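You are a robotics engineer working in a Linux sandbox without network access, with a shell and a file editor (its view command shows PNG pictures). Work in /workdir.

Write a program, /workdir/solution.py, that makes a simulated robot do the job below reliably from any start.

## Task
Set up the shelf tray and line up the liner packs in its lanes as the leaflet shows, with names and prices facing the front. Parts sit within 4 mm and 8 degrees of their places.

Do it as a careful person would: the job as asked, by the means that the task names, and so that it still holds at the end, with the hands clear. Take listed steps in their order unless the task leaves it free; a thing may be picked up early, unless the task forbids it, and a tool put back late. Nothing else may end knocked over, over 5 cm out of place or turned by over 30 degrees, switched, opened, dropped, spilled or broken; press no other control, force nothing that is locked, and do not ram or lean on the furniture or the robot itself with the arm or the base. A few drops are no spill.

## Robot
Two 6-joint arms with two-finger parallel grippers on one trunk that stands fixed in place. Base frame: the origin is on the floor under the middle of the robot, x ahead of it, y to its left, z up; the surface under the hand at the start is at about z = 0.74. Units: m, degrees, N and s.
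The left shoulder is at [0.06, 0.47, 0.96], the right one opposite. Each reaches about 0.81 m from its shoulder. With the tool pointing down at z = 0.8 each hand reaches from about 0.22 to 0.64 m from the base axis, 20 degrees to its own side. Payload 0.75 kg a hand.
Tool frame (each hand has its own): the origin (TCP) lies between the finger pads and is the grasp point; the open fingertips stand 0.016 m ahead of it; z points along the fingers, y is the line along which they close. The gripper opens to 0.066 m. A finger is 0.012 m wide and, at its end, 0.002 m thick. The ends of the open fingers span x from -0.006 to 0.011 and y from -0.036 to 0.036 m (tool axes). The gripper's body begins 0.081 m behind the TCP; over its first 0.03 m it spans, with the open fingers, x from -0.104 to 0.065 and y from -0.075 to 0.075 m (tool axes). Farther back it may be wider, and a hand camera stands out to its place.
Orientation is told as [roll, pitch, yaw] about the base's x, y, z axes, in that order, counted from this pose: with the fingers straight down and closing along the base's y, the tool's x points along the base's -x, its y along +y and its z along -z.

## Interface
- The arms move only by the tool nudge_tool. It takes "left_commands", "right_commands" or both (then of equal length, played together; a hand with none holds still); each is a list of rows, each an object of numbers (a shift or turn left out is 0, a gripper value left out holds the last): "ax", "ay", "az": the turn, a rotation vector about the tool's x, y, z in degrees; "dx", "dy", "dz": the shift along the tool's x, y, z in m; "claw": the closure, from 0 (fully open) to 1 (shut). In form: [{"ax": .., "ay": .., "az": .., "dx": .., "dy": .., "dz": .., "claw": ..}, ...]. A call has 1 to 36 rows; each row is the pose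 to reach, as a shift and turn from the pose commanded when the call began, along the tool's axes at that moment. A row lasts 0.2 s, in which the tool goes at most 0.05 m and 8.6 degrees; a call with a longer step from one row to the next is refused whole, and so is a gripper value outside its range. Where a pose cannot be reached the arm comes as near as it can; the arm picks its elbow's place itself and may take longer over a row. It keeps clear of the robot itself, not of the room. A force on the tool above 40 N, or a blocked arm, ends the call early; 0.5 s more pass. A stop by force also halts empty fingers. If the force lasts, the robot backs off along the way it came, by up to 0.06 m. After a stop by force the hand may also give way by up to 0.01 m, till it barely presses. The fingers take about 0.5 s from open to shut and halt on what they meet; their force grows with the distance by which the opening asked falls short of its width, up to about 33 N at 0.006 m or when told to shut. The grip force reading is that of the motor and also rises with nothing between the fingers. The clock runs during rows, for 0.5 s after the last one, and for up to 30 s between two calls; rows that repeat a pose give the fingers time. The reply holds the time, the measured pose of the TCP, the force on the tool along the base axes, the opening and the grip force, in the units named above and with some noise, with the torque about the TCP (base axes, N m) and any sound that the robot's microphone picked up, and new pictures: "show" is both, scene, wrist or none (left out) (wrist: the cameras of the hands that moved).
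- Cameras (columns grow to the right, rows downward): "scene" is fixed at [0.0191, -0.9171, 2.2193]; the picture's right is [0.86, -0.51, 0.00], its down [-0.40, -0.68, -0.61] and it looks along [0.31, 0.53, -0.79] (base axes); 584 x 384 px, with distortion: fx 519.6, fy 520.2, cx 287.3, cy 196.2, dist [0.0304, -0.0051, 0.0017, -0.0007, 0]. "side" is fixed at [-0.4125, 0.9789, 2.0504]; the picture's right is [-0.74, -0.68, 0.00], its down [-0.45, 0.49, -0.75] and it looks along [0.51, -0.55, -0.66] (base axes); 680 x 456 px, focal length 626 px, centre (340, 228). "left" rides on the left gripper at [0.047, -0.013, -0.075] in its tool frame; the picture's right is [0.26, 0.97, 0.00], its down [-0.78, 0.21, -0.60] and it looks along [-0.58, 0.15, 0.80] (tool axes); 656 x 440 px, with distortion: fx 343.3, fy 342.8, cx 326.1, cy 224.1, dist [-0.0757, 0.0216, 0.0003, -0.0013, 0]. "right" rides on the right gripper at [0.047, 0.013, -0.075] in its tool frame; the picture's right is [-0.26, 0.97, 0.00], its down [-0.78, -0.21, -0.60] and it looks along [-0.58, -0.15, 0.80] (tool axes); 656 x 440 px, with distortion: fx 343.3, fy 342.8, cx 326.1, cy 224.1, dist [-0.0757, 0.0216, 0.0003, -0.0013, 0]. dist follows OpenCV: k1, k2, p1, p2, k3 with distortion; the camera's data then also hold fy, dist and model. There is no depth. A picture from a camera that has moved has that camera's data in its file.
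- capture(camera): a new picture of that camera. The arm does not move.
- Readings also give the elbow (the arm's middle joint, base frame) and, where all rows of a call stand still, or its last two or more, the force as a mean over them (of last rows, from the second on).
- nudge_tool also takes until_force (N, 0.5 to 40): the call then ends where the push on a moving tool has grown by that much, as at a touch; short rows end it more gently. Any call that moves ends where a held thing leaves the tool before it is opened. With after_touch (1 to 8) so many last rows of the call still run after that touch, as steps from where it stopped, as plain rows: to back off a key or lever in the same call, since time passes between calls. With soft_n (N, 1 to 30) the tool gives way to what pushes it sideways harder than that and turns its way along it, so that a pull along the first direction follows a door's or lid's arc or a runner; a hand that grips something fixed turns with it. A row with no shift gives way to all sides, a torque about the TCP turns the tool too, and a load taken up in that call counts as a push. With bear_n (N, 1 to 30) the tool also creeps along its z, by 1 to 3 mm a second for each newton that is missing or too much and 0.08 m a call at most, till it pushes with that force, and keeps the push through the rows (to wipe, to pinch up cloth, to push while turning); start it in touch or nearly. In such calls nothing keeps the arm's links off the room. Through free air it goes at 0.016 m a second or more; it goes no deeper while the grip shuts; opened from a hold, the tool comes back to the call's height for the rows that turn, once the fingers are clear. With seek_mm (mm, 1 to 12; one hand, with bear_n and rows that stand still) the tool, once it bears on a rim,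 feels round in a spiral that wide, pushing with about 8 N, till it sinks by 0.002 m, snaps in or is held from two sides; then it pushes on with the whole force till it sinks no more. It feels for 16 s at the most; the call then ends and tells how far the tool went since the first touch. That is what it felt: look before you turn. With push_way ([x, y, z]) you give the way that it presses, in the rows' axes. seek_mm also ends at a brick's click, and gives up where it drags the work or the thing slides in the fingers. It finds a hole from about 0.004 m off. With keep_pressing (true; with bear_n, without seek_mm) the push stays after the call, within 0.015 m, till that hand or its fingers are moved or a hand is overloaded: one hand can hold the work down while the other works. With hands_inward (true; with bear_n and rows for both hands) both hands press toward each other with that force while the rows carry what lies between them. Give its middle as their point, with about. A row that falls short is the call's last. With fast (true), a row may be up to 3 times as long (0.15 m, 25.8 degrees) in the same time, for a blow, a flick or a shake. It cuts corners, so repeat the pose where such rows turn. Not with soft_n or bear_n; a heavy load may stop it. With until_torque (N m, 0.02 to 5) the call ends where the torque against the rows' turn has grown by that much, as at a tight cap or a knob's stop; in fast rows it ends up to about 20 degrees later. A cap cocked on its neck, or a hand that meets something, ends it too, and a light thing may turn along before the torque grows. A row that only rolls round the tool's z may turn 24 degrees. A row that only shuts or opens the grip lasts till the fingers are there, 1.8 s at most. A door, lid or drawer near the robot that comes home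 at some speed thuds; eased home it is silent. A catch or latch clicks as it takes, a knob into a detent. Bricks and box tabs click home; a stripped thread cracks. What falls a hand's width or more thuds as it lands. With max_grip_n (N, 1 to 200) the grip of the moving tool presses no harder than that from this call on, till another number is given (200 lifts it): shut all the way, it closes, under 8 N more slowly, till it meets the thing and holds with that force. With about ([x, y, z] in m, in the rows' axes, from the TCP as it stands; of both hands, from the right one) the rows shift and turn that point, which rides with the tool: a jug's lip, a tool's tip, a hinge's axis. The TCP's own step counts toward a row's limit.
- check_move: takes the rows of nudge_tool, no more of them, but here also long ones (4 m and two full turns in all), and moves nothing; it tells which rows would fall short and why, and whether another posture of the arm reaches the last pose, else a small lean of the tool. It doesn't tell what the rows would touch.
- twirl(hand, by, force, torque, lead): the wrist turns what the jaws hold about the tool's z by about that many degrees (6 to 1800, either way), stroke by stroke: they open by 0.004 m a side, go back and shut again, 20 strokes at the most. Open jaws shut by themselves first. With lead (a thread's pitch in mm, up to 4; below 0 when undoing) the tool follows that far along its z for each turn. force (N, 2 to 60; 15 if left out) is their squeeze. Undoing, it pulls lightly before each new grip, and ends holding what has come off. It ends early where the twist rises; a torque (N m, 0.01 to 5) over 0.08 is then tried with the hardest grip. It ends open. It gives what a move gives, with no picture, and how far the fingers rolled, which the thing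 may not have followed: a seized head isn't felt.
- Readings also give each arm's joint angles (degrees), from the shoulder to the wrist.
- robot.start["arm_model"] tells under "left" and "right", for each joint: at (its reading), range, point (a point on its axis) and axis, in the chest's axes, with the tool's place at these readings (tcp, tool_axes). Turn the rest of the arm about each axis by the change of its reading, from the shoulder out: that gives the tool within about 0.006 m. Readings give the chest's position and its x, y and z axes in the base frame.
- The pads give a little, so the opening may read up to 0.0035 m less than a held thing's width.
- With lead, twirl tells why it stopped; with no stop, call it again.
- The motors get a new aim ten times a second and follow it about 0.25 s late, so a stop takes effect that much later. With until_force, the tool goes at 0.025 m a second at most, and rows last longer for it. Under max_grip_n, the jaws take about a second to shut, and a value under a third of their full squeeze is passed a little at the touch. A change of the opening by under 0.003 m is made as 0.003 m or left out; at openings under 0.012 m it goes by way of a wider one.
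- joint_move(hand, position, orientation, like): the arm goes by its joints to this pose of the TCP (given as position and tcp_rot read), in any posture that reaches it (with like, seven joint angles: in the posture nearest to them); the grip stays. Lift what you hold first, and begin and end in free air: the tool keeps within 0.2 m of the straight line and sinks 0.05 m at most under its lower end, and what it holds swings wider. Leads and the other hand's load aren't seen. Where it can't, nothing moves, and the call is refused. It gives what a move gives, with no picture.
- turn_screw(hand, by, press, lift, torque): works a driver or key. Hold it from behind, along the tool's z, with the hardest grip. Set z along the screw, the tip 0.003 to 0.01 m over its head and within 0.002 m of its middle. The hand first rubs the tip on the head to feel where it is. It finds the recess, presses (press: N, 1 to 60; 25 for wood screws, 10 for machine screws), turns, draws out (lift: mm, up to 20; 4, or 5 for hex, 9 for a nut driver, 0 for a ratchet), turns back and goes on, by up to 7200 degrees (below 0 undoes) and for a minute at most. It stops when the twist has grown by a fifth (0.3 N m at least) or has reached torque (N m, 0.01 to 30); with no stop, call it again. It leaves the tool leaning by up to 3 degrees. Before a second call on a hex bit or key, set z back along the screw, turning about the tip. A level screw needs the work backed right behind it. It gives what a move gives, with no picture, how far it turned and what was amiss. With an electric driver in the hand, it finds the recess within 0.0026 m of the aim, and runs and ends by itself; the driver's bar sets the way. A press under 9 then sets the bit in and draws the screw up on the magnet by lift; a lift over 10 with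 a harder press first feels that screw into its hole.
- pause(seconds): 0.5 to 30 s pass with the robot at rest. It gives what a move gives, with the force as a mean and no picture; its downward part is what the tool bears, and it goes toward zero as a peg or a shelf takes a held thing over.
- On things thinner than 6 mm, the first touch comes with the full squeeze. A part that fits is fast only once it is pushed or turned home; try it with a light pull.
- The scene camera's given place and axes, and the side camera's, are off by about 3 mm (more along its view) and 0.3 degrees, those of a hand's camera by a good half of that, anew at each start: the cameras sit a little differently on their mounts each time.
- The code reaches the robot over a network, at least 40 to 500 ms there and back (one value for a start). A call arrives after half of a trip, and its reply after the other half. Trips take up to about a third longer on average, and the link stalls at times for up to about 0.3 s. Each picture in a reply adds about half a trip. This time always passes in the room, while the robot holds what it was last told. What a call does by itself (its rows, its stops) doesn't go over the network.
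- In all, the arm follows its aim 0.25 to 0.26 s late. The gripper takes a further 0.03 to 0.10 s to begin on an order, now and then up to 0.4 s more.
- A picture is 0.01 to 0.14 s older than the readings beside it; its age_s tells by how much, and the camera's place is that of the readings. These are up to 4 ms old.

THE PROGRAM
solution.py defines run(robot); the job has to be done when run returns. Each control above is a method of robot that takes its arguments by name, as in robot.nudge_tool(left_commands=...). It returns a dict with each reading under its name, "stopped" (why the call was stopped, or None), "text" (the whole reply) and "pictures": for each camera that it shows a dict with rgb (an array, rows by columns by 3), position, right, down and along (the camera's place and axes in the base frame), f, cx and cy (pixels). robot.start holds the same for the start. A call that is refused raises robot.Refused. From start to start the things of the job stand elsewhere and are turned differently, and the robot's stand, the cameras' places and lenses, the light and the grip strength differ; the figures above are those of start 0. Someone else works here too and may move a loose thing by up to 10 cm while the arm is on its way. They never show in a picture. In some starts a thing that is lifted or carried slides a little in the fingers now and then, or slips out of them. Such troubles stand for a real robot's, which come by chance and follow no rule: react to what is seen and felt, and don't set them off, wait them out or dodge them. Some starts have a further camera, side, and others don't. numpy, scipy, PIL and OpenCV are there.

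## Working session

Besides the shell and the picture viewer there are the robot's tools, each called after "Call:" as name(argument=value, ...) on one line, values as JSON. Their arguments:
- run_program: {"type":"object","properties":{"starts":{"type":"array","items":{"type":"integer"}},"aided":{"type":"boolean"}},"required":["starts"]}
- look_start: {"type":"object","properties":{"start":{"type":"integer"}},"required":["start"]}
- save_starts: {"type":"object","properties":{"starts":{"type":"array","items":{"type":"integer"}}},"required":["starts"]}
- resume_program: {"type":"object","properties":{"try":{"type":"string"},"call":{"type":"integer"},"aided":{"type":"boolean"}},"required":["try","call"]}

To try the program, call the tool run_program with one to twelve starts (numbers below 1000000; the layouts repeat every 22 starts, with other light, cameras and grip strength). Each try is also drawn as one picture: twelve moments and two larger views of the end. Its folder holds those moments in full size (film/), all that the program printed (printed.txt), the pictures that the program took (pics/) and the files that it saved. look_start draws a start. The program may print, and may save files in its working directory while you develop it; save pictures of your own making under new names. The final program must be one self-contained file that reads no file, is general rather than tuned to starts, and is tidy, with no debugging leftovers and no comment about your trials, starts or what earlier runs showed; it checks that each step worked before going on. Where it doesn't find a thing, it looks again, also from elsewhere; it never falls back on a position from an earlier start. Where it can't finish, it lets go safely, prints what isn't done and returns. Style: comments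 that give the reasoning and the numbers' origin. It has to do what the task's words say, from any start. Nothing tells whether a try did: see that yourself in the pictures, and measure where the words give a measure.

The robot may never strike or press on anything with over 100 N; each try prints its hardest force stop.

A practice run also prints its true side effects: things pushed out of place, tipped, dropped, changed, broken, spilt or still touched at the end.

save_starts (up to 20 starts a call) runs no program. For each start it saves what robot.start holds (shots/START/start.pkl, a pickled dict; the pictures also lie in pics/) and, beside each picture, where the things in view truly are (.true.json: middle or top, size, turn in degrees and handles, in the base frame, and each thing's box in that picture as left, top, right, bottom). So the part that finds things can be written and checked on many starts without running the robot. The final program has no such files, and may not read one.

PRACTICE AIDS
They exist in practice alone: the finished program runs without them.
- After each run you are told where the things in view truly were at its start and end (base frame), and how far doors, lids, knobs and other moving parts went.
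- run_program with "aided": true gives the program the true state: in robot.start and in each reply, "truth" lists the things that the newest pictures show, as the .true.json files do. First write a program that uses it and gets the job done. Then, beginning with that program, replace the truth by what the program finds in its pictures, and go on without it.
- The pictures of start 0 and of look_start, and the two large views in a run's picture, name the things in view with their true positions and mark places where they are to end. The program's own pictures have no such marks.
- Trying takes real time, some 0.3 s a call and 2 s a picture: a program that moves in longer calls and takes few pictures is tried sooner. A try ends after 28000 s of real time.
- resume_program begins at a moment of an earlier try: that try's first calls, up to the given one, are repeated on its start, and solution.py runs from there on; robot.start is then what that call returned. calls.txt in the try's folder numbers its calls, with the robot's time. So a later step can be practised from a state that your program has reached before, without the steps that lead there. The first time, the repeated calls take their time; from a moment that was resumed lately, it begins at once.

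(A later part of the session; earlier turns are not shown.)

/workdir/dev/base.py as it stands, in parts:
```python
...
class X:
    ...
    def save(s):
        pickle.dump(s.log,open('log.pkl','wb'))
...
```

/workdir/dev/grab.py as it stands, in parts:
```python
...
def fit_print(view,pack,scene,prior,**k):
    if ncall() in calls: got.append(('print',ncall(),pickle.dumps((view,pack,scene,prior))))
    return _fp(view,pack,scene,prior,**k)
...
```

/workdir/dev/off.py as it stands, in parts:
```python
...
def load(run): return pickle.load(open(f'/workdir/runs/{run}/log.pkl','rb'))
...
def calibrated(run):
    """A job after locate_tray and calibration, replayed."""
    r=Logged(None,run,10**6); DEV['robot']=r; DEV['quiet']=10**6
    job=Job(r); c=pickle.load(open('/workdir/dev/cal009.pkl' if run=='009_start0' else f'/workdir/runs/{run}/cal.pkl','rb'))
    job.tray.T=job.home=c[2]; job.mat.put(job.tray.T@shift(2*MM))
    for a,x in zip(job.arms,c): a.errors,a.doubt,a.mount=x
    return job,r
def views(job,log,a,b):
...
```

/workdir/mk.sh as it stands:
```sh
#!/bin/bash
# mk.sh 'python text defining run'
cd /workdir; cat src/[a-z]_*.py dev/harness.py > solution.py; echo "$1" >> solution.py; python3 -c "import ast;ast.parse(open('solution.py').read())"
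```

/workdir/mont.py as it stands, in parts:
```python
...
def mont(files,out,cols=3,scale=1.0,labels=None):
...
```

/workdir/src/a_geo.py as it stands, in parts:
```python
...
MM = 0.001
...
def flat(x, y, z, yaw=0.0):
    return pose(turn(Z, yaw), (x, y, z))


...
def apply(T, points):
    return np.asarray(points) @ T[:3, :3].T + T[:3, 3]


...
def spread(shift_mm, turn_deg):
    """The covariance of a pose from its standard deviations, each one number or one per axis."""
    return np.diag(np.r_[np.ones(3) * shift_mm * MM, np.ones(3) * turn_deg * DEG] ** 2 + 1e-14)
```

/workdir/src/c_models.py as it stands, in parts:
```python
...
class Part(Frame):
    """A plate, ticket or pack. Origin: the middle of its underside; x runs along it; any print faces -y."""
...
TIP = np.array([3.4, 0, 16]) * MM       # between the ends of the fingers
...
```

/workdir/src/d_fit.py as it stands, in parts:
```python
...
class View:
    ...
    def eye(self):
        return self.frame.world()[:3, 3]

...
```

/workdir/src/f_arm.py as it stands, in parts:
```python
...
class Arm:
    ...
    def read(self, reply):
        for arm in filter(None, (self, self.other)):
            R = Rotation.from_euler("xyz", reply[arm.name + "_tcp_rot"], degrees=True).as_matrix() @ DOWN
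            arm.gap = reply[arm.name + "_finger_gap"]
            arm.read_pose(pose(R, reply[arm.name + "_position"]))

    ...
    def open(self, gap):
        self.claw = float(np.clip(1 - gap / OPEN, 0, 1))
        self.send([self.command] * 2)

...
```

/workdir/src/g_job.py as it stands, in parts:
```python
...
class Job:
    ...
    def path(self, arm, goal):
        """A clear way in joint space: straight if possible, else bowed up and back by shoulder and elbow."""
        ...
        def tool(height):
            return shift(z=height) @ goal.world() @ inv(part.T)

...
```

```bash
cd /workdir && ls runs/016_start0/ && ls runs/016_start0/pics | tail -70 | tr '\n' ' ' && cat mont.py && cat dev/t33.py && sed -n 1,75p runs/016_start0/printed.txt | cut -c1-200
```

```text
calls.txt
film
film.png
fits
log.pkl
pics
printed.txt
solution.py
states
354_left.json 354_left.png 357_left.json 357_left.png 369_left.json 369_left.png 372_left.json 372_left.png 385_left.json 385_left.png 396_left.json 396_left.png 399_right.json 399_right.png 400_left.json 400_left.png 403_left.json 403_left.png 412_left.json 412_left.png 415_left.json 415_left.png 423_left.json 423_left.png 426_right.json 426_right.png 427_left.json 427_left.png 431_left.json 431_left.png 439_left.json 439_left.png 442_left.json 442_left.png 453_left.json 453_left.png 457_right.json 457_right.png 458_left.json 458_left.png 461_left.json 461_left.png 468_left.json 468_left.png 471_left.json 471_left.png 481_left.json 481_left.png 485_right.json 485_right.png 486_left.json 486_left.png 489_left.json 489_left.png 496_left.json 496_left.png 499_left.json 499_left.png 507_left.json 507_left.png 510_right.json 510_right.png 511_left.json 511_left.png 515_left.json 515_left.png 526_left.json 526_left.png 529_left.json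 529_left.png import sys,cv2,numpy as np
def mont(files,out,cols=3,scale=1.0,labels=None):
    ims=[cv2.imread(f) if isinstance(f,str) else f for f in files]
    ims=[cv2.resize(i,None,fx=scale,fy=scale,interpolation=cv2.INTER_CUBIC if scale>1 else cv2.INTER_AREA) for i in ims]
    H=max(i.shape[0] for i in ims);W=max(i.shape[1] for i in ims)
    rows=(len(ims)+cols-1)//cols
    o=np.zeros((rows*H,cols*W,3),np.uint8)
    for k,i in enumerate(ims):
        r,c=divmod(k,cols);o[r*H:r*H+i.shape[0],c*W:c*W+i.shape[1]]=i
        l=labels[k] if labels else (files[k][-28:] if isinstance(files[k],str) else str(k))
        cv2.putText(o,str(l),(c*W+3,r*H+14),0,0.45,(0,255,255),1)
    cv2.imwrite(out,o)
if __name__=='__main__':
    mont(sys.argv[4:],sys.argv[1],int(sys.argv[2]),float(sys.argv[3]))
exec(open('/workdir/dev/off.py').read())
run=sys.argv[1];ks=list(map(int,sys.argv[2:]))
job,r=calibrated(run); log=load(run);P=true_plates(job);ims=[]
for k,arm,view in views(job,log,1,max(ks)+1):
    if k in ks:
        im=draw(view); cv2.putText(im,str(k),(5,20),0,.7,(0,255,255),2); ims.append(im)
while len(ims)%3: ims.append(ims[0]*0)
cv2.imwrite('v/a.png',np.vstack([np.hstack(ims[i:i+3]) for i in range(0,len(ims),3)]))
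[238] pick R divider[579,-104,748,0] tip [-36.8   0.   22. ] tilt 30 lean -0 cam 0.5
[250]  put at [8.  0.  5.5] tip [-36.1  -0.   22.5] tilt 30 lean 0 cam 0.5
[262] DONE divider [ 0.9 -0.2  1.2 -1.4 -0.   0. ] t 747.4
[262] pick R divider[579,-204,748,0] tip [ 0.  0. 22.] tilt 12 lean -0 cam 0.2
[275]  put at [  7.9 -88.4   5.5] tip [-0.   0.  22.1] tilt 12 lean 0 cam 0.2
[285] DONE divider [ 0.9 -0.2  1.1  3.6  0.1 -0. ] t 802.1
[285] pick L plain pack[544,326,749,-90] tip [ 0.  0. 49.] tilt 18 lean -0 cam 0.3
[289]    measure l True plain pack[544,326,749,-90]  true-est [ 9.1 -5.9 -0.4] yaw -90.0 tilt 0
[292]       line l z 78 miss [-0.2 -1.8  1.3] [-0.2  0.1  0. ] F [-8.9, 2.6, -2.9]
[293]       line l z 78 miss [-0.5  0.8  0.2] [0.3 0.2 0. ] F [-4.3, 2.0, -2.1]
[294]       line l z 78 miss [ 1.5 -0.6  0.7] [-0.1 -0.4  0.2] F [4.0, -1.3, -1.9]
[295]       line l z 78 miss [-0.4 -0.3 -0.3] [-0.   0.1  0.2] F [11.1, -2.1, -0.2]
[296]       line l z 50 miss [ 0.1 -1.1 -0.1] [-0.2  0.  -0.1] F [8.1, -1.5, -1.5]
[297]       line l z 50 miss [-0.2  0.2 -0.2] [ 0.  -0.1 -0.3] F [1.3, -0.9, -1.6]
[299]       line l z 70 miss [1.5 0.7 0.3] [ 0.3 -0.3  0.2] F [16.6, -1.9, 0.0]
[300]       line l z 135 miss [-0.5  0.1  0.2] [-0.1  0.2 -0.1] F [-14.1, 2.5, -5.3]
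[300]   picked True gap 48.6
[301]    measure l True plain pack[546,324,835,-89] held true-est [ 9.2 -4.  -2.8] yaw -90.0 tilt 0
[301]  put at [97.  44.2  5.5] tip [-0.9  0.3 48.2] tilt 16 lean -0 cam 0.3
[305]     fit tray ok 0.89 n=209 moved [-0.6 -0.9 -0.2  0.   0.  -0. ] sd [0.1 0.1 0.3 0.1 0.1 0.1]
[306]    measure l True plain pack[518,102,838,-90] held true-est [10.3 -4.4 -0.3] yaw -91.0 tilt 2
[307]       line l z 121 miss [0.4 0.4 0.2] [ 0.2  0.  -0.1] F [-16.2, 11.2, -5.5]
[308]       line l z 72 miss [-0.2  0.2 -0.1] [ 0.2  0.2 -0.2] F [-15.8, 10.1, -2.1]
[309]    measure l True plain pack[516,101,770,-91] held true-est [12.  -4.4  1.6] yaw -91.0 tilt 3
[310]       line l z 74 miss [-0.2 -0.4 -1.6] [-0.   0.1 -0.2] F [1.1, -0.8, -1.9]
[311]       line l z 74 miss [ 1.2 -1.   0.8] [-0.2 -0.3  0.1] F [3.0, -2.3, -1.7]
[312]       line l z 74 miss [ 1.  -1.3  1.2] [-0.3 -0.2  0.1] F [5.0, -4.0, -1.6]
[313]       line l z 74 miss [-1.7  1.  -1.3] [ 0.2  0.4 -0.1] F [-4.1, 2.4, -1.4]
[314]       line l z 74 miss [ 2.5 -2.1  3. ] [-0.5 -0.5 -0. ] F [11.0, -7.8, -1.4]
[315]       line l z 55 miss [1.5 0.2 2.1] [-0.2 -0.5  0.1] F [-7.0, 5.8, -1.5]
[317]       line l z 72 miss [ 1.1 -1.   0.5] [-0.2 -0.1  0.1] F [6.2, -5.1, -1.9]
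[318]       line l z 143 miss [ 0.4 -0.4  0.8] [-0.1 -0.1 -0. ] F [5.5, -4.3, -1.3]
[320]     fit tray ok 0.69 n=65 moved [-0.3  0.6  0.4  0.   0.   0.1] sd [0.2 0.3 0.3 0.1 0.1 0.1]
[320]    measure l True plain pack[525,101,753,-90]  true-est [ 8.9 -5.6  1.1] yaw -90.0 tilt 0
[320] pick L plain pack[525,101,753,-90] tip [ 0.  0. 49.] tilt 24 lean -0 cam 0.4
[323]    measure l True plain pack[525,101,753,-90]  true-est [ 8.7 -5.9  1.4] yaw -90.0 tilt 0
[326]       line l z 82 miss [0.4 0.2 0.5] [-0.1  0.   0.3] F [-7.9, 4.5, -3.1]
[327]       line l z 54 miss [ 9.1 -1.4 21.6] [-1.5 -2.2  0.3] F [1.4, -0.1, 10.1]
[328]       line l z 54 miss [ 8.8 -1.8 21.7] [-1.4 -2.2  0.3] F [3.2, 0.3, 9.6]
[329]       line l z 54 miss [ 7.9 -1.9 21.9] [-1.4 -2.1  0. ] F [0.8, 1.9, 8.5]
[330]       line l z 54 miss [ 6.9 -2.4 22.5] [-1.5 -1.8  0.2] F [-18.9, 12.2, 7.1]
[331]       line l z 54 miss [ 6.9 -2.6 22.5] [-1.5 -1.9  0.2] F [-19.2, 13.2, 8.1]
[333]       line l z 139 miss [-0.6 -0.5 -0.5] [0.3 0.1 0. ] F [-3.2, 3.0, -1.6]
[333]   picked False gap 66.1
[333] pick L plain pack[525,101,753,-90] tip [ 0.  0. 49.] tilt 24 lean -0 cam 0.4
[335]    measure l True plain pack[525,101,753,-90]  true-est [ 8.8 -5.7  2. ] yaw -90.0 tilt 0
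[338]       line l z 82 miss [-1.5  1.4 -4.1] [ 0.1  0.4 -0. ] F [-9.3, 5.9, -3.0]
[339]       line l z 82 miss [ 0.3 -1.3  1. ] [-0.1 -0.2  0. ] F [-3.9, 1.2, -0.7]
[340]       line l z 82 miss [0.5 0.2 1.2] [-0.1 -0.  -0. ] F [-6.7, 4.2, -1.5]
[341]       line l z 54 miss [-2.2 -0.1 -5.4] [ 0.4  0.3 -0.1] F [2.0, -0.8, -3.6]
[342]       line l z 54 miss [-0.4 -0.1  0.4] [-0.   0.1  0. ] F [4.2, -3.3, -1.6]
[344]       line l z 75 miss [-0.9  0.3 -2.9] [ 0.1  0.2 -0.3] F [18.1, -11.1, -0.8]
[345]       line l z 139 miss [-1.6 -0.3 -2.4] [ 0.4  0.1 -0.1] F [-9.2, 4.6, -5.0]
[345]   picked True gap 51.3
[346]    measure l True plain pack[517,101,834,-90] held true-est [13.  -5.3  2.2] yaw -90.0 tilt 1
[346]  put at [97.  44.2  5.5] tip [-0.9  3.4 51.8] tilt 24 lean -7 cam 0.4
[349]     fit tray ok 0.88 n=205 moved [ 0.6 -0.7 -0.3  0.   0.  -0.1] sd [0.1 0.1 0.3 0.1 0.1 0.1]
[350]    measure l True plain pack[509,102,834,-90] held true-est [16.5 -5.4  4.3] yaw -90.0 tilt 6
[351]       line l z 126 miss [-0.9 -0.1 -2. ] [ 0.   0.2 -0.1] F [7.6, -5.4, -0.5]
[352]       line l z 77 miss [-1.   1.6 -3.8] [ 0.4  0.2 -0. ] F [5.2, -2.8, -2.3]
[353]    measure l True plain pack[518,99,769,-90] held true-est [16.3 -4.2  4.4] yaw -90.0 tilt 15
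[354]       line l z 76 miss [-0.5  0.5 -3.4] [0.2 0.1 0. ] F [15.5, -10.5, -2.3]
[355]       line l z 76 miss [0.1 0.5 0.2] [ 0.1 -0.1 -0.1] F [-1.1, 1.0, -1.7]
[356]       line l z 57 miss [-0.5 -1.   2.6] [-0.2 -0.  -0.1] F [-3.0, 1.5, 0.8]
[358]       line l z 75 miss [1.2 0.2 1.2] [ 0.  -0.2  0.2] F [9.3, -6.1, -0.2]
[359]       line l z 146 miss [ 0.3 -0.   1.5] [ 0.1 -0.2 -0.1] F [9.0, -5.1, 1.5]
[361]     fit tray ok 0.98 n=49 moved [-0.4  1.1  0.   0.  -0.   0. ] sd [0.2 0.2 0.4 0.1 0.1 0.1]
[361]    measure l True plain pack[525,100,754,-91]  true-est [ 9.5 -5.7  0.6] yaw -91.0 tilt 0
[361] pick L plain pack[525,100,754,-91] tip [ 0.  0. 49.] tilt 24 lean -0 cam 0.4
[364]    measure l True plain pack[526,100,754,-92]  true-est [ 9.4 -5.5  0.8] yaw -91.0 tilt 0
[367]       line l z 83 miss [-0.7  0.6 -1. ] [0.1 0.2 0.3] F [-13.4, 8.5, -3.2]
[368]       line l z 55 miss [-0.1  0.5  0.4] [0.2 0.2 0.2] F [-16.3, 9.7, -1.9]
[370]       line l z 76 miss [ 0.3 -0.1 -3. ] [-0.   0.   0.1] F [21.3, -12.8, -1.3]
[371]       line l z 140 miss [ 1.  -0.5  1.5] [-0.2 -0.2  0.1] F [14.4, -7.7, 0.6]
[371]   picked True gap 48.6
```

```bash
cd /workdir && ls runs/016_start0/pics | grep png | tr '\n' ' '; echo; sed -n 300,345p runs/016_start0/calls.txt | cut -c1-160; ls runs/016_start0/fits | tail -60 | tr '\n' ' '
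```

```text
282_right.png 285_right.png 300_left.png 308_left.png 312_right.png 326_left.png 332_left.png 336_left.png 349_left.png 353_right.png 354_left.png 357_left.png 369_left.png 372_left.png 385_left.png 396_left.png 399_right.png 400_left.png 403_left.png 412_left.png 415_left.png 423_left.png 426_right.png 427_left.png 431_left.png 439_left.png 442_left.png 453_left.png 457_right.png 458_left.png 461_left.png 468_left.png 471_left.png 481_left.png 485_right.png 486_left.png 489_left.png 496_left.png 499_left.png 507_left.png 510_right.png 511_left.png 515_left.png 526_left.png 529_left.png 
300 842.9 s nudge_tool
301 843.3 s capture
302 847.1 s nudge_tool
303 848.9 s nudge_tool
304 854.7 s nudge_tool
305 855.1 s capture
306 855.8 s capture
307 858.2 s nudge_tool
308 860.7 s nudge_tool
309 861.0 s capture
310 863.2 s nudge_tool
311 865.3 s nudge_tool
312 867.2 s nudge_tool
313 869.0 s nudge_tool
314 870.9 s nudge_tool
315 873.8 s nudge_tool
316 875.9 s nudge_tool
317 878.5 s nudge_tool
318 881.1 s nudge_tool
319 883.0 s nudge_tool
320 883.4 s capture
321 889.6 s nudge_tool
322 892.1 s nudge_tool
323 892.5 s capture
324 894.9 s nudge_tool
325 896.1 s nudge_tool
326 898.6 s nudge_tool
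327 901.1 s nudge_tool
328 903.4 s nudge_tool
329 905.8 s nudge_tool
330 908.1 s nudge_tool
331 910.5 s nudge_tool
332 911.7 s nudge_tool
333 914.6 s nudge_tool
334 916.7 s nudge_tool
335 917.1 s capture
336 919.5 s nudge_tool
337 920.7 s nudge_tool
338 923.2 s nudge_tool
339 925.2 s nudge_tool
340 927.1 s nudge_tool
341 929.5 s nudge_tool
342 931.5 s nudge_tool
343 938.0 s nudge_tool
344 940.5 s nudge_tool
345 943.2 s nudge_tool
0305_001_tray.jpg 0320_002_tray.jpg 0349_003_tray.jpg 0361_004_tray.jpg 0375_005_tray.jpg 0387_006_tray.jpg 0404_007_tray.jpg 0415_008_tray.jpg 0431_009_tray.jpg 0442_010_tray.jpg 0456_011_tray.jpg 0471_012_tray.jpg 
```

```bash
cd /workdir && cat > dev/pics.py <<'E'
# pics.py RUN cols scale calls... -> v/a.png
import sys,pickle,cv2,numpy as np
sys.path.insert(0,'/workdir'); from mont import mont
log=pickle.load(open(f'/workdir/runs/{sys.argv[1]}/log.pkl','rb')); ims=[];L=[]
for k in map(int,sys.argv[4:]):
    for n,p in log[k][2]['pictures'].items():
        im=cv2.imdecode(p['rgb'],1)[...,::-1]; ims.append((255*(im/255.)**0.75).astype('uint8')); L.append(f'{k} {n}')
mont(ims,'/workdir/v/a.png',int(sys.argv[2]),float(sys.argv[3]),L)
E
python3 dev/pics.py 016_start0 3 1 289 301 305 306 309 320 346 350 353
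```

```text
(no output)
```

View /workdir/v/a.png

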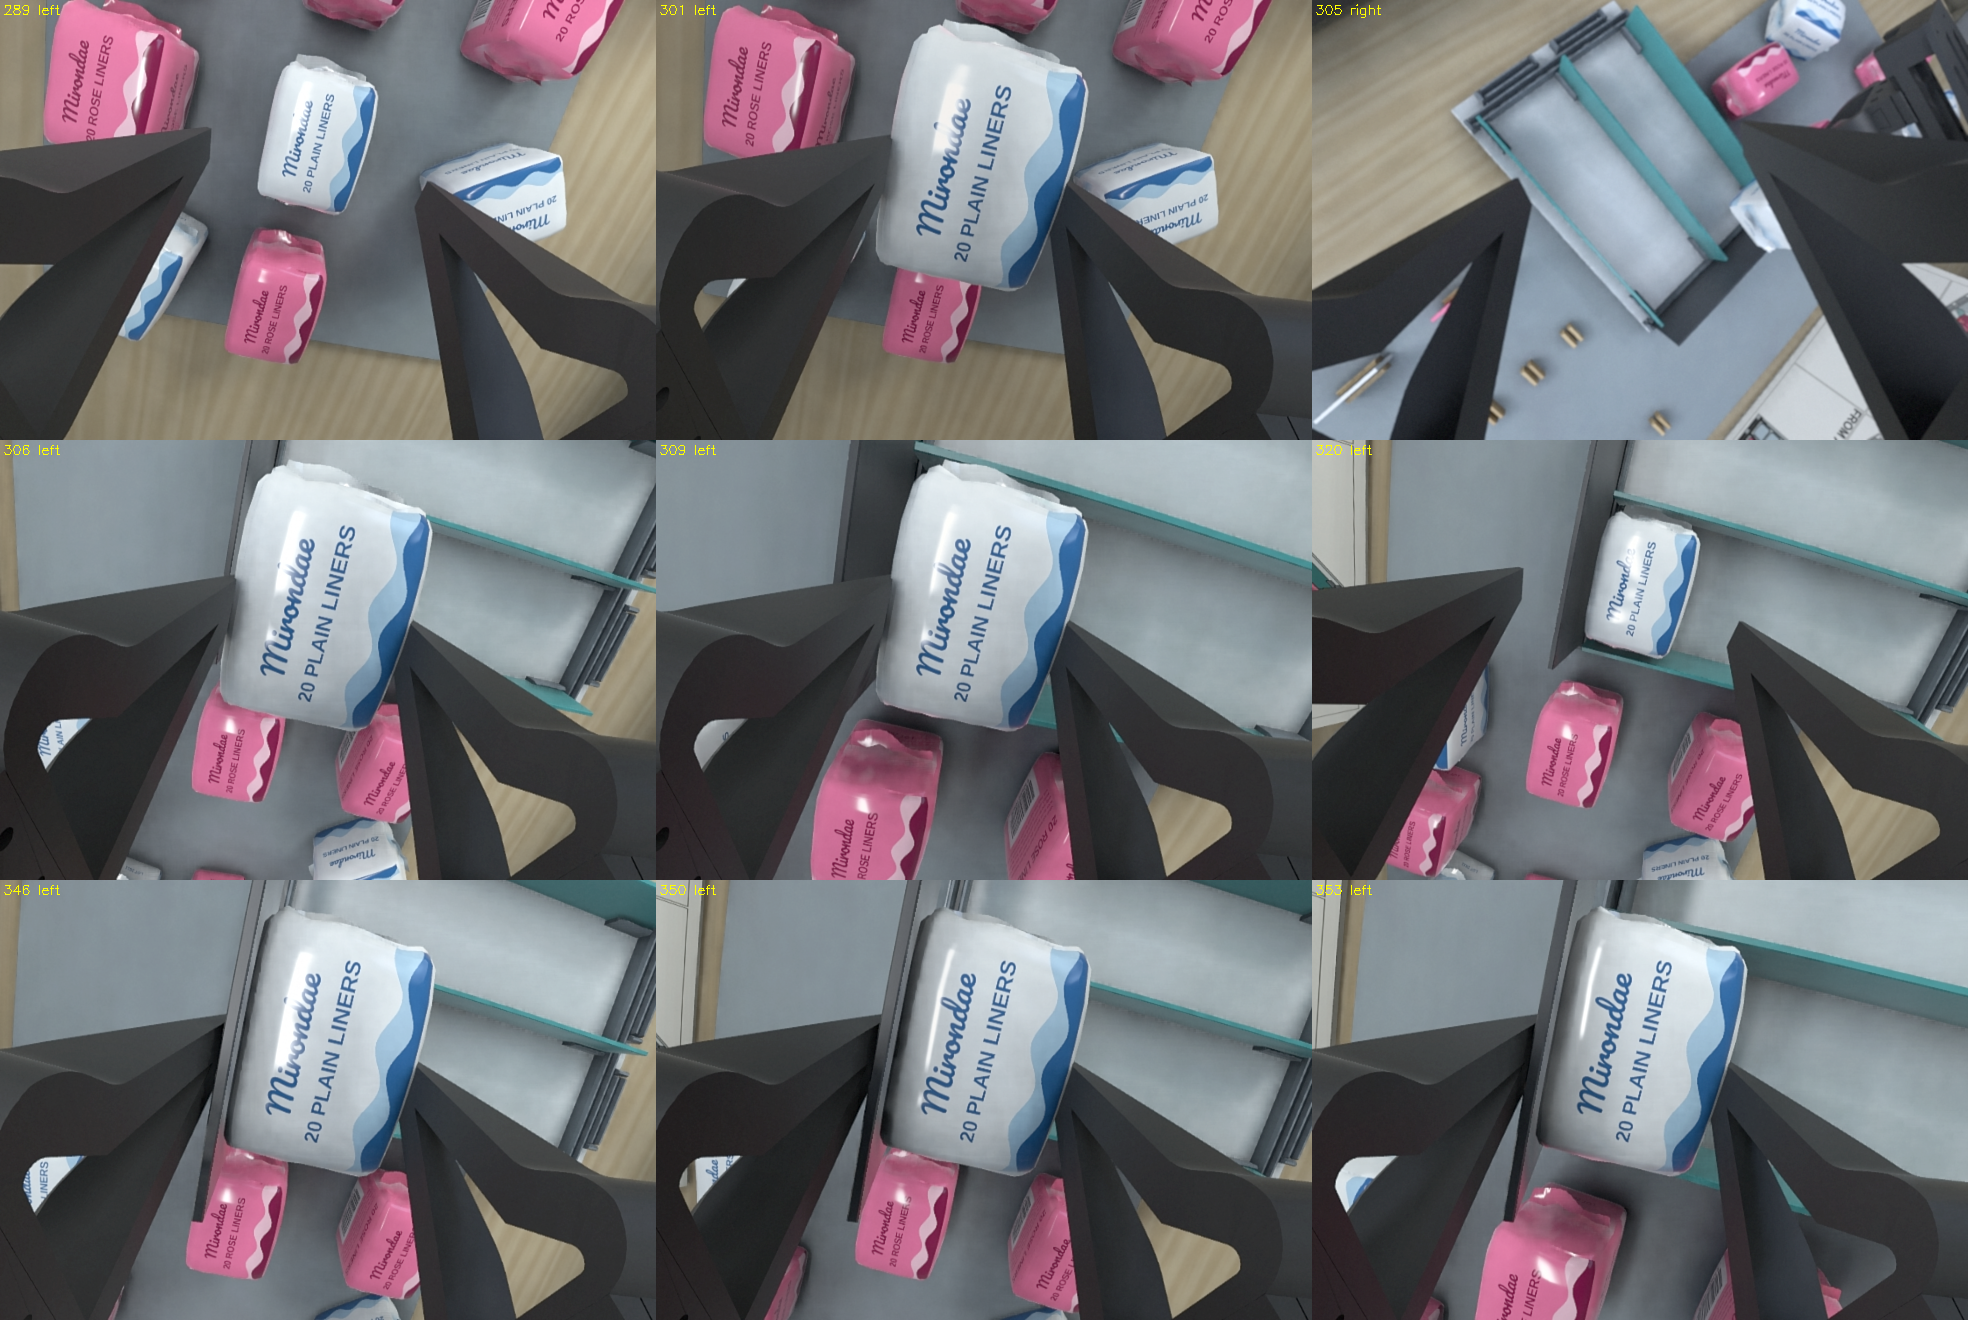

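```bash
cd /workdir && python3 - <<'E'
import pickle
log=pickle.load(open('runs/016_start0/log.pkl','rb'))
for t in log[309][2]['truth']: 
    if 'plain' in t['name'] or 'tray' in t['name']: print(t)
E
tail -32 runs/017_start0/solution.py
```

```text
{'name': 'plain liner pack', 'centre': [0.641, 0.423, 0.778], 'size': [0.073, 0.051, 0.059], 'yaw': -109.0, 'tilt': 0, 'foot_top_z': [0.748, 0.807]}
{'name': 'plain liner pack', 'centre': [0.658, 0.215, 0.778], 'size': [0.073, 0.051, 0.059], 'yaw': -86.0, 'tilt': 0, 'foot_top_z': [0.748, 0.807]}
{'name': 'plain liner pack', 'centre': [0.53, 0.096, 0.801], 'size': [0.073, 0.051, 0.059], 'yaw': -91.0, 'tilt': 3, 'foot_top_z': [0.769, 0.832]}
{'name': 'plain liner pack', 'centre': [0.434, 0.328, 0.778], 'size': [0.073, 0.051, 0.059], 'yaw': 33.0, 'tilt': 0, 'foot_top_z': [0.748, 0.807]}
           places=[job.parts.index(p.part) if p.part else None for p in job.places])
    os.makedirs('states',exist_ok=True); pickle.dump(d,open(f'states/{ncall()}.pkl','wb'))
def restore(r,run,n):
    """The job as it stood after call n of a try."""
    job=Job(r); d=pickle.load(open(f'/workdir/runs/{run}/states/{n}.pkl','rb'))
    r.log=pickle.load(open(f'/workdir/runs/{run}/log.pkl','rb'))[:n+1]
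    for a,s in zip(job.arms,d['arms']): a.__dict__.update(s); a.tool.T=a.pose_at(a.q)
    job.tray.T,job.home=d['tray'],d['home']; job.mat.put(d['mat'])
    for kind,T,inside,standing in d['parts']:
        p=Part(kind,T,standing); p.put(T,job.tray if inside else None); job.parts.append(p)
    for p,k in zip(job.places,d['places']): p.part=None if k is None else job.parts[k]
    return job
for _n in ('fill','pull_tray','push_tray','prepare'): spy(Job,_n,lambda r,s,*a: checkpoint(s))

def main(r):
    job=restore(r,"016_start0",285); arm=job.arms[0]; job.park(arm.other); arm.open(OPEN)
    part=min((p for p in job.parts if p.is_pack),key=lambda p:np.linalg.norm(p.T[:2,3]-(.44,.22)))
    def tr(tag):
        v=arm.view(); c=apply(part.world(),part.height/2*Z); t=min((t for t in r.last["truth"] if "pack" in t["name"]),key=lambda t:np.linalg.norm(t["centre"]-c))
        print("   ",tag,"gap",round(arm.gap/MM,1),"F",r.last["left_grasp_force"],"true-tip",(t["centre"]-apply(arm.tool.T,TIP))/MM,"tilt",t["tilt"],"yaw",t["yaw"]); return t
    for z,F in ((49,15),(49,5),(46,15),(43,15),(43,6),(40,15),(35,15),(28,15)):
        G=grip((0,0,z*MM),0)
        if arm.strain(part.world()@G)>3: G=grip((0,0,z*MM),0,0,180)
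        job.travel(arm,arm.joints(shift(z=.05)@part.world()@G)); job.measure(arm.view(),arm,part,ON_MAT*4)
        T=part.world()@G; arm.settle(T,TIP[None],.6*MM,pace=8*MM); print("z",z,"F",F,"miss",arm.miss(T,TIP)/MM)
        arm.shut(F); t=tr("shut")
        arm.line(shift(z=.012)@T,learn=False); tr("up")
        for k in range(3): arm.line(shift(0,.02,.012)@T); arm.line(shift(0,0,.012)@T)
        r.pause(seconds=20); tr("later")
        arm.line(T,learn=False); arm.open(OPEN); arm.line(shift(z=.05)@T)
    print(t)
def run(robot): dev_run(robot,main,replay="016_start0",n=0)
```

```bash
cd /workdir && ./mk.sh '
def main(r):
    job=restore(r,"016_start0",285); arm=job.arms[0]; job.park(arm.other); arm.open(OPEN)
    part=min((p for p in job.parts if p.is_pack),key=lambda p:np.linalg.norm(p.T[:2,3]-(.544,.326)))
    def tr():
        v=arm.view(); c=apply(part.world(),part.height/2*Z); t=min((t for t in r.last["truth"] if "pack" in t["name"]),key=lambda t:np.linalg.norm(t["centre"]-c))
        d=(t["centre"]-apply(arm.tool.T,TIP))/MM-(9,-6,0); tl=t["tilt"]
        return f"g{arm.gap/MM:.1f} {d} t{tl} |"
    for z,tilt,F in ((49,18,15),(49,18,5),(49,0,15),(49,18,33),(45,18,15),(45,18,5),(41,18,15),(41,18,5),(49,18,15)):
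        G=grip((0,0,z*MM),tilt)
        if arm.strain(part.world()@G)>3: G=grip((0,0,z*MM),tilt,0,180)
        if arm.strain(part.world()@G)>9: print("no reach",z,tilt); continue
        job.travel(arm,arm.joints(shift(z=LIFT)@part.world()@G)); job.measure(arm.view(),arm,part,ON_MAT*4)
        T=part.world()@G; arm.settle(T,TIP[None],.6*MM,pace=8*MM); s=f"z{z} tilt{tilt} F{F} miss {arm.miss(T,TIP)/MM}\n    "
        arm.shut(F); s+=tr()
        arm.line(shift(z=.02)@T,learn=False); s+=tr()
        for k in range(3):
            arm.line(shift(0,0,.085)@T); arm.line(shift(0,0,.02)@T); arm.line(shift(0,0,.021)@T);r.pause(seconds=5); s+=tr()
        print(s)
        arm.line(T,learn=False); arm.open(OPEN); arm.line(shift(z=.05)@T)
def run(robot): dev_run(robot,main,replay="016_start0",n=0)'
```

```text
(no output)
```

Call:
resume_program(try="016_start0", call=285, aided=true)

```text
start 0: the program ran to its end; ended at 1390 s after 246 calls; force stops 0; side effects: none; picture: runs/018_start0/film.png
truly, at the start (base frame, m): lane divider middle [0.588, -0.11, 0.769], turned -90.0 degrees; lane divider middle [0.588, -0.16, 0.769], turned -90.0 degrees; lane divider middle [0.588, -0.21, 0.769], turned -90.0 degrees; tall back plate middle [0.588, -0.263, 0.783], turned 0.0 degrees; low front fence middle [0.588, -0.32, 0.767], turned 0.0 degrees; plain liner pack middle [0.641, 0.423, 0.778], turned -109.0 degrees; plain liner pack middle [0.658, 0.215, 0.778], turned -86.0 degrees; plain liner pack middle [0.553, 0.32, 0.778], turned -90.0 degrees; plain liner pack middle [0.434, 0.328, 0.778], turned 33.0 degrees; price ticket middle [0.418, -0.26, 0.766], turned -90.0 degrees; rose liner pack middle [0.658, 0.32, 0.778], turned -96.0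 degrees; rose liner pack middle [0.553, 0.425, 0.778], turned -92.0 degrees; rose liner pack middle [0.553, 0.215, 0.778], turned -91.0 degrees; rose liner pack middle [0.448, 0.215, 0.778], turned -96.0 degrees; price ticket middle [0.418, -0.15, 0.766], turned -90.0 degrees; shelf tray middle [0.55, 0.05, 0.757], turned -90.0 degrees
truly, at the end (base frame, m): lane divider middle [0.439, 0.051, 0.775], turned -90.0 degrees; lane divider middle [0.438, 0.139, 0.775], turned -90.0 degrees; lane divider middle [0.438, -0.038, 0.775], turned -90.0 degrees; tall back plate middle [0.569, 0.051, 0.789], turned 90.0 degrees; low front fence middle [0.588, -0.32, 0.767], turned 0.0 degrees; plain liner pack middle [0.641, 0.423, 0.778], turned -109.0 degrees; plain liner pack middle [0.658, 0.215, 0.778], turned -86.0 degrees; plain liner pack middle [0.555, 0.316, 0.778], turned -91.0 degrees; plain liner pack middle [0.434, 0.328, 0.778], turned 33.0 degrees; price ticket middle [0.418, -0.26, 0.766], turned -90.0 degrees; rose liner pack middle [0.658, 0.32, 0.778], turned -96.0 degrees; rose liner pack middle [0.553, 0.425, 0.778], turned -92.0 degrees; rose liner pack middle [0.553, 0.215, 0.778], turned -91.0 degrees; rose liner pack middle [0.448, 0.215, 0.778], turned -96.0 degrees; price ticket middle [0.418, -0.15, 0.766], turned -90.0 degrees; grey kit board middle [0.553, 0.05, 0.75], turned -90.0 degrees
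z49 tilt18 F15 miss [ 0.8 -0.8  0.6]
    g48.3 [  0.6  -2.1 -22.8] t0 |g48.3 [  0.2  -2.2 -23.3] t0 |g48.3 [  0.2  -1.9 -22.9] t0 |g48.3 [  0.8  -2.4 -23. ] t0 |g48.3 [  0.7  -1.9 -23.2] t0 |
z49 tilt18 F5 miss [-0.   0.3 -0.9]
    g48.6 [  0.7  -3.  -21.9] t0 |g48.6 [  0.3  -3.3 -22.5] t0 |g48.6 [  0.5  -3.3 -22.2] t0 |g48.6 [  0.1  -3.2 -22.7] t0 |g48.6 [  0.1  -3.3 -22.2] t0 |
z49 tilt0 F15 miss [-0.4  0.3  1. ]
    g48.3 [  0.3  -4.6 -22.6] t0 |g48.3 [  0.   -4.5 -22.5] t0 |g48.3 [  0.1  -4.4 -23. ] t0 |g48.3 [  0.2  -4.5 -23. ] t0 |g48.3 [  0.7  -3.9 -23.5] t0 |
z49 tilt18 F33 miss [-0.4  0.   0.2]
    g47.9 [  0.6  -2.7 -22.8] t0 |g47.9 [ -0.   -2.4 -22.7] t0 |g47.9 [  0.1  -2.1 -23.1] t0 |g47.9 [  0.   -2.2 -22.9] t0 |g47.9 [  0.6  -2.3 -22.8] t0 |
z45 tilt18 F15 miss [-0.1  0.6  0. ]
    g48.6 [  0.2  -3.9 -18.5] t0 |g48.6 [  0.2  -3.2 -18.7] t0 |g48.3 [  0.2  -3.1 -23.5] t0 |g48.3 [  0.2  -3.5 -23.9] t0 |g48.3 [  0.4  -3.2 -23.9] t1 |
z45 tilt18 F5 miss [ 0.2 -0.1 -0.6]
    g49.0 [ -0.3  -2.7 -17.8] t0 |g49.0 [ -0.3  -2.4 -18.3] t0 |g49.0 [ -0.3  -2.3 -18.4] t0 |g49.0 [ -0.2  -3.1 -17.7] t0 |g49.0 [  0.3  -2.9 -17.9] t0 |
z41 tilt18 F15 miss [-0.3  0.1  0.1]
    g49.0 [ -0.2  -3.4 -14.1] t0 |g49.0 [  0.2  -3.4 -15.1] t0 |g49.0 [  0.2  -2.7 -14.6] t0 |g49.0 [  0.3  -2.9 -14.3] t0 |g49.0 [  0.4  -2.6 -15. ] t0 |
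z41 tilt18 F5 miss [ 0.2  0.4 -0.1]
    g49.4 [ -0.   -3.5 -14. ] t0 |g49.4 [ -0.5  -3.5 -15. ] t0 |g49.4 [  0.4  -3.5 -14.4] t0 |g49.4 [  0.1  -3.5 -15.1] t0 |g49.4 [ -0.3  -3.6 -14.4] t0 |
z49 tilt18 F15 miss [0.3 0.5 0.8]
    g48.3 [ -0.   -3.9 -23.2] t0 |g48.3 [  0.   -3.8 -23.3] t0 |g48.3 [  0.   -3.8 -23.2] t0 |g48.3 [ -0.1  -3.6 -23.5] t0 |g48.3 [ -0.   -4.1 -23.9] t0 |
calls 531 time 1389.6 cpu 5
```

```bash
cd /workdir && cat dev/off.py && cat dev/ed.py && cat dev/plan1.py && ls runs/015_start0 runs/016_start0/states runs/015_start0/states
```

```text
# offline helper: exec src + harness
exec(open('/workdir/dev/vz.py').read())
exec(open('/workdir/dev/harness.py').read())
def load(run): return pickle.load(open(f'/workdir/runs/{run}/log.pkl','rb'))
def thaw(r): return Logged.thaw(None,r)
def calibrated(run):
    """A job after locate_tray and calibration, replayed."""
    r=Logged(None,run,10**6); DEV['robot']=r; DEV['quiet']=10**6
    job=Job(r); c=pickle.load(open('/workdir/dev/cal009.pkl' if run=='009_start0' else f'/workdir/runs/{run}/cal.pkl','rb'))
    job.tray.T=job.home=c[2]; job.mat.put(job.tray.T@shift(2*MM))
    for a,x in zip(job.arms,c): a.errors,a.doubt,a.mount=x
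    return job,r
def views(job,log,a,b):
    for k in range(a,min(b,len(log))):
        n,kw,r=log[k]
        for arm in job.arms:
            if arm.name+'_position' in r: arm.read(r)
        if n=='capture' and kw['camera'] in('left','right'):
            arm=job.arms[kw['camera']=='right']; p=thaw(r)['pictures'][arm.name]
            arm.read_pose(camera_pose(p)@inv(arm.given_mount))
            yield k,arm,arm.view(p)
def true_plates(job):
    T=job.home
    L=[('divider',38,-160,0),('divider',38,-210,0),('divider',38,-260,0),('back plate',38,-313.5,0),('fence',38,-370,0),('rose ticket',-132,-200,-90),('plain ticket',-132,-310,-90)]
    return [Part(k,T@flat(x*MM,y*MM,0,a)) for k,x,y,a in L]
def commands(log):
    """(k, side, command rows in joints, q before, q after, reply)"""
    at={};q={}
    def rd(r,h,s): return solve(s,pose(Rotation.from_euler("xyz", r[h + "_tcp_rot"], degrees=True).as_matrix() @ DOWN,r[h+'_position']))
    for k,(n,kw,r) in enumerate(log):
        for h,s in (('left',1),('right',-1)):
            if h+'_position' not in r: continue
            new=rd(r,h,s)
            if n=='joint_move' and kw['hand']==h:
                at[h]=pose(Rotation.from_euler("xyz", kw['orientation'], degrees=True).as_matrix() @ DOWN,kw['position'])
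            if n=='nudge_tool' and h+'_commands' in kw:
                Ts=[at[h]@step(np.array([row.get(c,0) for c in ("dx", "dy", "dz", "ax", "ay", "az")])*(1,1,1,DEG,DEG,DEG)) for row in kw[h+'_commands']]
                yield k,s,np.array([solve(s,at[h])]+[solve(s,T) for T in Ts]),q[h],new,r
                at[h]=Ts[-1] if not r['stopped'] else chain(s,new)[2]
            q[h]=new
def jac(s,q):
    T=chain(s,q)[2];J=[]
    for e in np.eye(6):
        U=chain(s,q+1e-4*e)[2];J.append(np.r_[U[:3,3]-T[:3,3],rotvec(U[:3,:3]@T[:3,:3].T)]/(1e-4*DEG))
    return np.array(J).T
def plot(x,y,c=None,title='',W=400,H=300):
    im=np.full((H,W,3),255,'uint8');x=np.asarray(x,float);y=np.asarray(y,float)
    if not len(x): return im
    lo=np.array([x.min(),y.min()]);hi=np.array([x.max(),y.max()])+1e-9
    P=lambda a,b:(int(30+(a-lo[0])/(hi[0]-lo[0])*(W-40)),int(H-20-(b-lo[1])/(hi[1]-lo[1])*(H-45)))
    cv2.line(im,P(lo[0],0),P(hi[0],0),(200,200,200));cv2.line(im,P(0,lo[1]),P(0,hi[1]),(200,200,200))
    pal=[(255,0,0),(0,0,255),(0,160,0),(0,160,255),(200,0,200),(0,0,0)]
    for i in range(len(x)): cv2.circle(im,P(x[i],y[i]),2,pal[int(c[i])%6 if c is not None else 0],-1)
    cv2.putText(im,f'x {lo[0]:.2f}..{hi[0]:.2f}  y {lo[1]:.2f}..{hi[1]:.2f}',(30,H-4),0,.45,(0,0,0));cv2.putText(im,title,(60,14),0,.5,(0,0,0))
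    return im
def torques(s,q,r):
    h='left' if s>0 else 'right'; J=jac(s,q); T=chain(s,q)[2]
    Jw=J[:3]+np.cross(J[3:].T,-HAND*T[:3,2]).T
    return np.r_[(Jw.T@r[h+'_force'])[:3],(J[3:].T@r[h+'_torque'])[3:]]
def sub(f,a,b,n=1):
    f='/workdir/'+f; s=open(f).read(); assert s.count(a)==n or (n==0 and a in s),(f,a,s.count(a)); open(f,'w').write(s.replace(a,b))
def between(f,a,b,new):
    """replaces from the start of a up to (not including) b; b=None: to the end"""
    f='/workdir/'+f; s=open(f).read(); assert s.count(a)==1,(f,a,s.count(a)); i=s.index(a); j=len(s) if b is None else s.index(b,i+len(a))
    open(f,'w').write(s[:i]+new+s[j:])
exec(open('/workdir/dev/fake.py').read().split("if __name__")[0])
r=DEV['robot']=Logged(Fake());job=Job(r)
for a in job.arms: a.jump(job.rest(a))
for y0 in(.05,0,-.05):
    world(job,y0,np.random.default_rng(1).uniform(-180,180,8) if y0==0 else None);job.tray.T=job.home@shift(-PULL);print('y0',y0)
    for pl in job.places: pl.part=None
    for pl in job.places:
        if pl.kind=='fence': job.tray.T=job.home@shift(-.008)
        t0=time.time();out=[]
        for hop in range(4):
            taken=[p.part for p in job.places]
            ch=[pl.part] if pl.part else [p for p in job.parts if p.kind==pl.kind and p not in taken]
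            (c,arm,G,dest),p=min(((job.plan(p,pl),p) for p in ch),key=lambda o:o[0][0])
            if c==np.inf: out.append('NONE '+brief(p));break
            q3=min(arm.joints(shift(z=z)@T@G)[2] for T in(p.world(),dest) for z in(0,LIFT))
            out.append(f'{brief(p) if not hop else ""} {c:.1f} {brief(arm)} {grip_text(G)[:-8]} q3 {q3:.0f} |');pl.part=p;p.put(dest,job.tray)
            if pl.holds(p):break
        print(round(time.time()-t0,1),*out)
runs/015_start0:
cal.pkl
calls.txt
film
film.png
fits
log.pkl
pics
printed.txt
solution.py
states

runs/015_start0/states:
167.pkl
238.pkl
75.pkl
96.pkl

runs/016_start0/states:
262.pkl
285.pkl
```

```bash
cd /workdir && cat > dev/t40.py <<'E'
exec(open('/workdir/dev/off.py').read())
# free fit of the print: bias against truth by distance and kind
job,r=calibrated('015_start0'); rows=[]
for run,a,b in (('015_start0',40,76),('016_start0',286,483),('017_start0',286,900),('018_start0',286,900)):
    log=load(run)
    for k,arm,view in views(job,log,a,b):
        for t in log[k][2].get('truth',[]):
            if 'pack' not in t['name'] or t['tilt']>0: continue
            c=np.array(t['centre'])-np.array([9,-6,0])*MM
            if abs(c[2]-.778)<.0011: c[2]=.7775
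            p=Part(t['name'].split()[0]+' pack',flat(*(c-29.5*MM*Z),t['yaw'])); T0=p.T
            top=apply(T0,60*MM*Z); s=top-view.eye(); d=np.linalg.norm(s)
            if -s[2]/d<.75: continue
            m=fit_print(view,p,[],spread((2,2,4),(.1,.1,2)),least_seen=.9)
            if m:
                e=(apply(p.T,60*MM*Z)-top)/MM; al=e@s/d
                rows.append((p.kind=='rose pack',d/MM,al,*(e-al*s/d),m,*s/d,k))
R=np.array(rows); np.save('/tmp/R.npy',R)
np.set_printoptions(precision=2)
for kind in (0,1):
    for lo,hi in((0,100),(100,130),(130,160),(160,200),(200,240),(240,400)):
        m=(R[:,0]==kind)&(R[:,1]>=lo)&(R[:,1]<hi)
        if m.sum(): print(kind,lo,hi,m.sum(),'d',R[m,1].mean().round(),'along,perp',R[m,2:6].mean(0),'sd',R[m,2:6].std(0),'match',R[m,6].mean().round(2),'sight',R[m,7:10].mean(0))
E
python3 dev/t40.py
```

```text
0 0 100 43 d 95.0 along,perp [-0.81  0.19 -0.59  0.12] sd [0.43 0.32 0.26 0.08] match 0.84 sight [ 0.09 -0.17 -0.98]
0 100 130 5 d 101.0 along,perp [ 1.45  0.04 -0.43  0.26] sd [0.22 0.25 0.31 0.15] match 0.86 sight [ 0.11 -0.5  -0.86]
0 160 200 23 d 180.0 along,perp [-0.88  0.24 -0.44 -0.01] sd [2.19 0.46 0.26 0.05] match 0.87 sight [ 0.01 -0.02 -0.99]
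0 200 240 14 d 219.0 along,perp [-0.24 -0.96  0.48  0.51] sd [1.61 0.6  0.44 0.37] match 0.92 sight [-0.29 -0.02 -0.9 ]
0 240 400 4 d 258.0 along,perp [0.19 0.32 0.15 0.01] sd [2.11 0.25 0.36 0.2 ] match 0.9 sight [ 0.31 -0.32 -0.87]
1 200 240 28 d 224.0 along,perp [-2.69  0.24  0.54  0.41] sd [1.39 0.23 0.27 0.14] match 0.83 sight [ 0.08  0.52 -0.82]
1 240 400 13 d 254.0 along,perp [-2.07 -0.43 -0.04  0.63] sd [3.54 0.71 0.71 0.29] match 0.8 sight [-0.14  0.1  -0.82]
```

```bash
cd /workdir && cat > dev/t41.py <<'E'
exec(open('/workdir/dev/off.py').read())
job,r=calibrated('015_start0'); log=load('018_start0')
part=Part('plain pack',flat(.544,.326,.749,-90))
for k,arm,view in views(job,log,286,400):
    t=min((t for t in log[k][2]['truth'] if 'pack' in t['name']),key=lambda t:np.hypot(t['centre'][0]-.553,t['centre'][1]-.32))
    c=np.array(t['centre'])-np.array([9,-6,0])*MM
    p=Part('plain pack',flat(*(c-29.5*MM*Z),t['yaw'])); m=fit_print(view,p,[],spread((2,2,4),(.1,.1,2)))
    print(k,'true',c/MM,'fit',apply(p.T,29.5*MM*Z)/MM,round(m,2),'tip',apply(arm.tool.T,TIP)/MM,'x',arm.tool.T[:3,0].round(2),'q',arm.q)
E
python3 dev/t41.py | cut -c1-200
```

```text
290 true [544. 326. 778.] fit [543.3 326.1 780.8] 0.81 tip [543.4 328.5 883.1] x [-0.   0.9  0.3] q [-24.5  41.7  59.7  18.8  86.6  61.9]
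297 true [544. 326. 778.] fit [543.7 325.5 778.7] 0.84 tip [543.4 328.1 800.8] x [0.  0.9 0.3] q [-24.5  47.5  65.2  19.3  75.8  58.9]
299 true [542. 327. 796.] fit [542.  326.7 797.3] 0.83 tip [541.8 329.2 819.3] x [-0.   0.9  0.3] q [-24.5  45.7  64.8  19.3  78.1  59.3]
304 true [542. 328. 798.] fit [542.  327.2 798.7] 0.84 tip [541.8 329.9 820.9] x [0.  0.9 0.3] q [-24.5  45.7  64.5  19.4  78.6  59.6]
309 true [543. 327. 798.] fit [542.5 326.8 798.9] 0.84 tip [542.2 329.4 821. ] x [-0.   0.9  0.3] q [-24.5  45.7  64.6  19.3  78.4  59.4]
314 true [544. 327. 799.] fit [543.5 326.4 800.2] 0.83 tip [543.3 328.9 822.2] x [-0.   0.9  0.3] q [-24.5  45.7  64.2  19.3  78.6  59.4]
319 true [542. 327. 778.] fit [541.7 326.8 781.3] 0.8 tip [543.1 328.9 885.4] x [-0.   0.9  0.3] q [-24.5  41.6  59.4  18.9  87.1  62. ]
326 true [541. 327. 778.] fit [540.7 326.5 778.3] 0.84 tip [540.3 330.  799.9] x [-0.   0.9  0.3] q [-24.5  47.3  65.8  19.4  76.   58.1]
328 true [540. 326. 797.] fit [540.1 325.9 798.1] 0.85 tip [539.7 329.3 819.5] x [-0.   0.9  0.3] q [-24.5  45.7  64.7  19.   78.7  59.2]
333 true [541. 326. 798.] fit [540.8 325.8 798.7] 0.84 tip [540.5 329.3 820.2] x [-0.   0.9  0.3] q [-24.5  45.7  64.7  19.2  78.6  58.9]
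338 true [541. 327. 798.] fit [541.2 326.7 799.1] 0.84 tip [540.9 330.2 820.7] x [-0.   0.9  0.3] q [-24.5  45.7  64.7  19.3  78.7  58.9]
343 true [541. 327. 799.] fit [541.2 326.8 799.6] 0.84 tip [540.9 330.3 821.2] x [-0.   0.9  0.3] q [-24.5  45.6  64.7  19.4  78.6  59.1]
348 true [542. 327. 778.] fit [541.6 327.1 778.1] 0.85 tip [541.2 329.3 884.6] x [-0.  1.  0.] q [-17.9  35.5  68.3   2.6  76.9  70.2]
351 true [541. 327. 778.] fit [541.2 326.2 776.4] 0.86 tip [540.7 331.6 800.6] x [-0.  1.  0.] q [-17.7  41.5  74.3   2.8  65.   69.9]
353 true [541. 326. 797.] fit [541.4 325.4 795.8] 0.86 tip [541.  330.5 819.5] x [-0.  1.  0.] q [-17.7  40.1  73.1   2.5  67.8  70. ]
358 true [541. 327. 798.] fit [541.2 326.1 797. ] 0.85 tip [540.9 331.4 821. ] x [-0.  1.  0.] q [-17.7  39.8  73.3   2.8  67.7  70. ]
363 true [541. 326. 798.] fit [541.2 325.2 797.1] 0.85 tip [540.8 330.5 821. ] x [-0.  1.  0.] q [-17.7  39.7  73.4   2.7  67.6  70.2]
368 true [542. 327. 797.] fit [541.7 325.7 796.5] 0.86 tip [541.3 330.9 820.5] x [-0.  1.  0.] q [-17.7  39.9  73.2   2.7  67.7  70.1]
373 true [541. 328. 778.] fit [541.3 327.4 780.7] 0.81 tip [540.5 331.3 886.2] x [-0.   0.9  0.3] q [-24.4  41.3  59.8  18.9  87.6  61.5]
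377 true [541. 328. 778.] fit [540.7 327.8 778.9] 0.83 tip [540.4 330.7 800.8] x [-0.   0.9  0.3] q [-24.5  47.4  65.6  19.7  76.4  57.9]
379 true [540. 328. 797.] fit [540.3 327.5 798.1] 0.83 tip [540.  330.4 819.7] x [-0.   0.9  0.3] q [-24.6  45.6  65.1  19.4  78.4  58.6]
384 true [541. 328. 798.] fit [541.2 327.2 799.5] 0.82 tip [540.9 330.1 821.1] x [-0.   0.9  0.3] q [-24.5  45.7  64.6  19.3  78.8  58.8]
389 true [541. 328. 799.] fit [541.3 327.3 800.3] 0.83 tip [541.  330.2 821.9] x [-0.   0.9  0.3] q [-24.5  45.5  64.6  19.2  78.7  58.8]
394 true [541. 328. 799.] fit [540.6 327.3 800. ] 0.83 tip [540.4 330.3 821.8] x [-0.   0.9  0.3] q [-24.5  45.4  65.   19.3  78.5  58.6]
399 true [544. 327. 778.] fit [543.6 327.2 779.8] 0.83 tip [540.7 329.4 881.3] x [-0.   0.9  0.3] q [-24.5  41.5  60.4  18.8  86.6  61.3]
```

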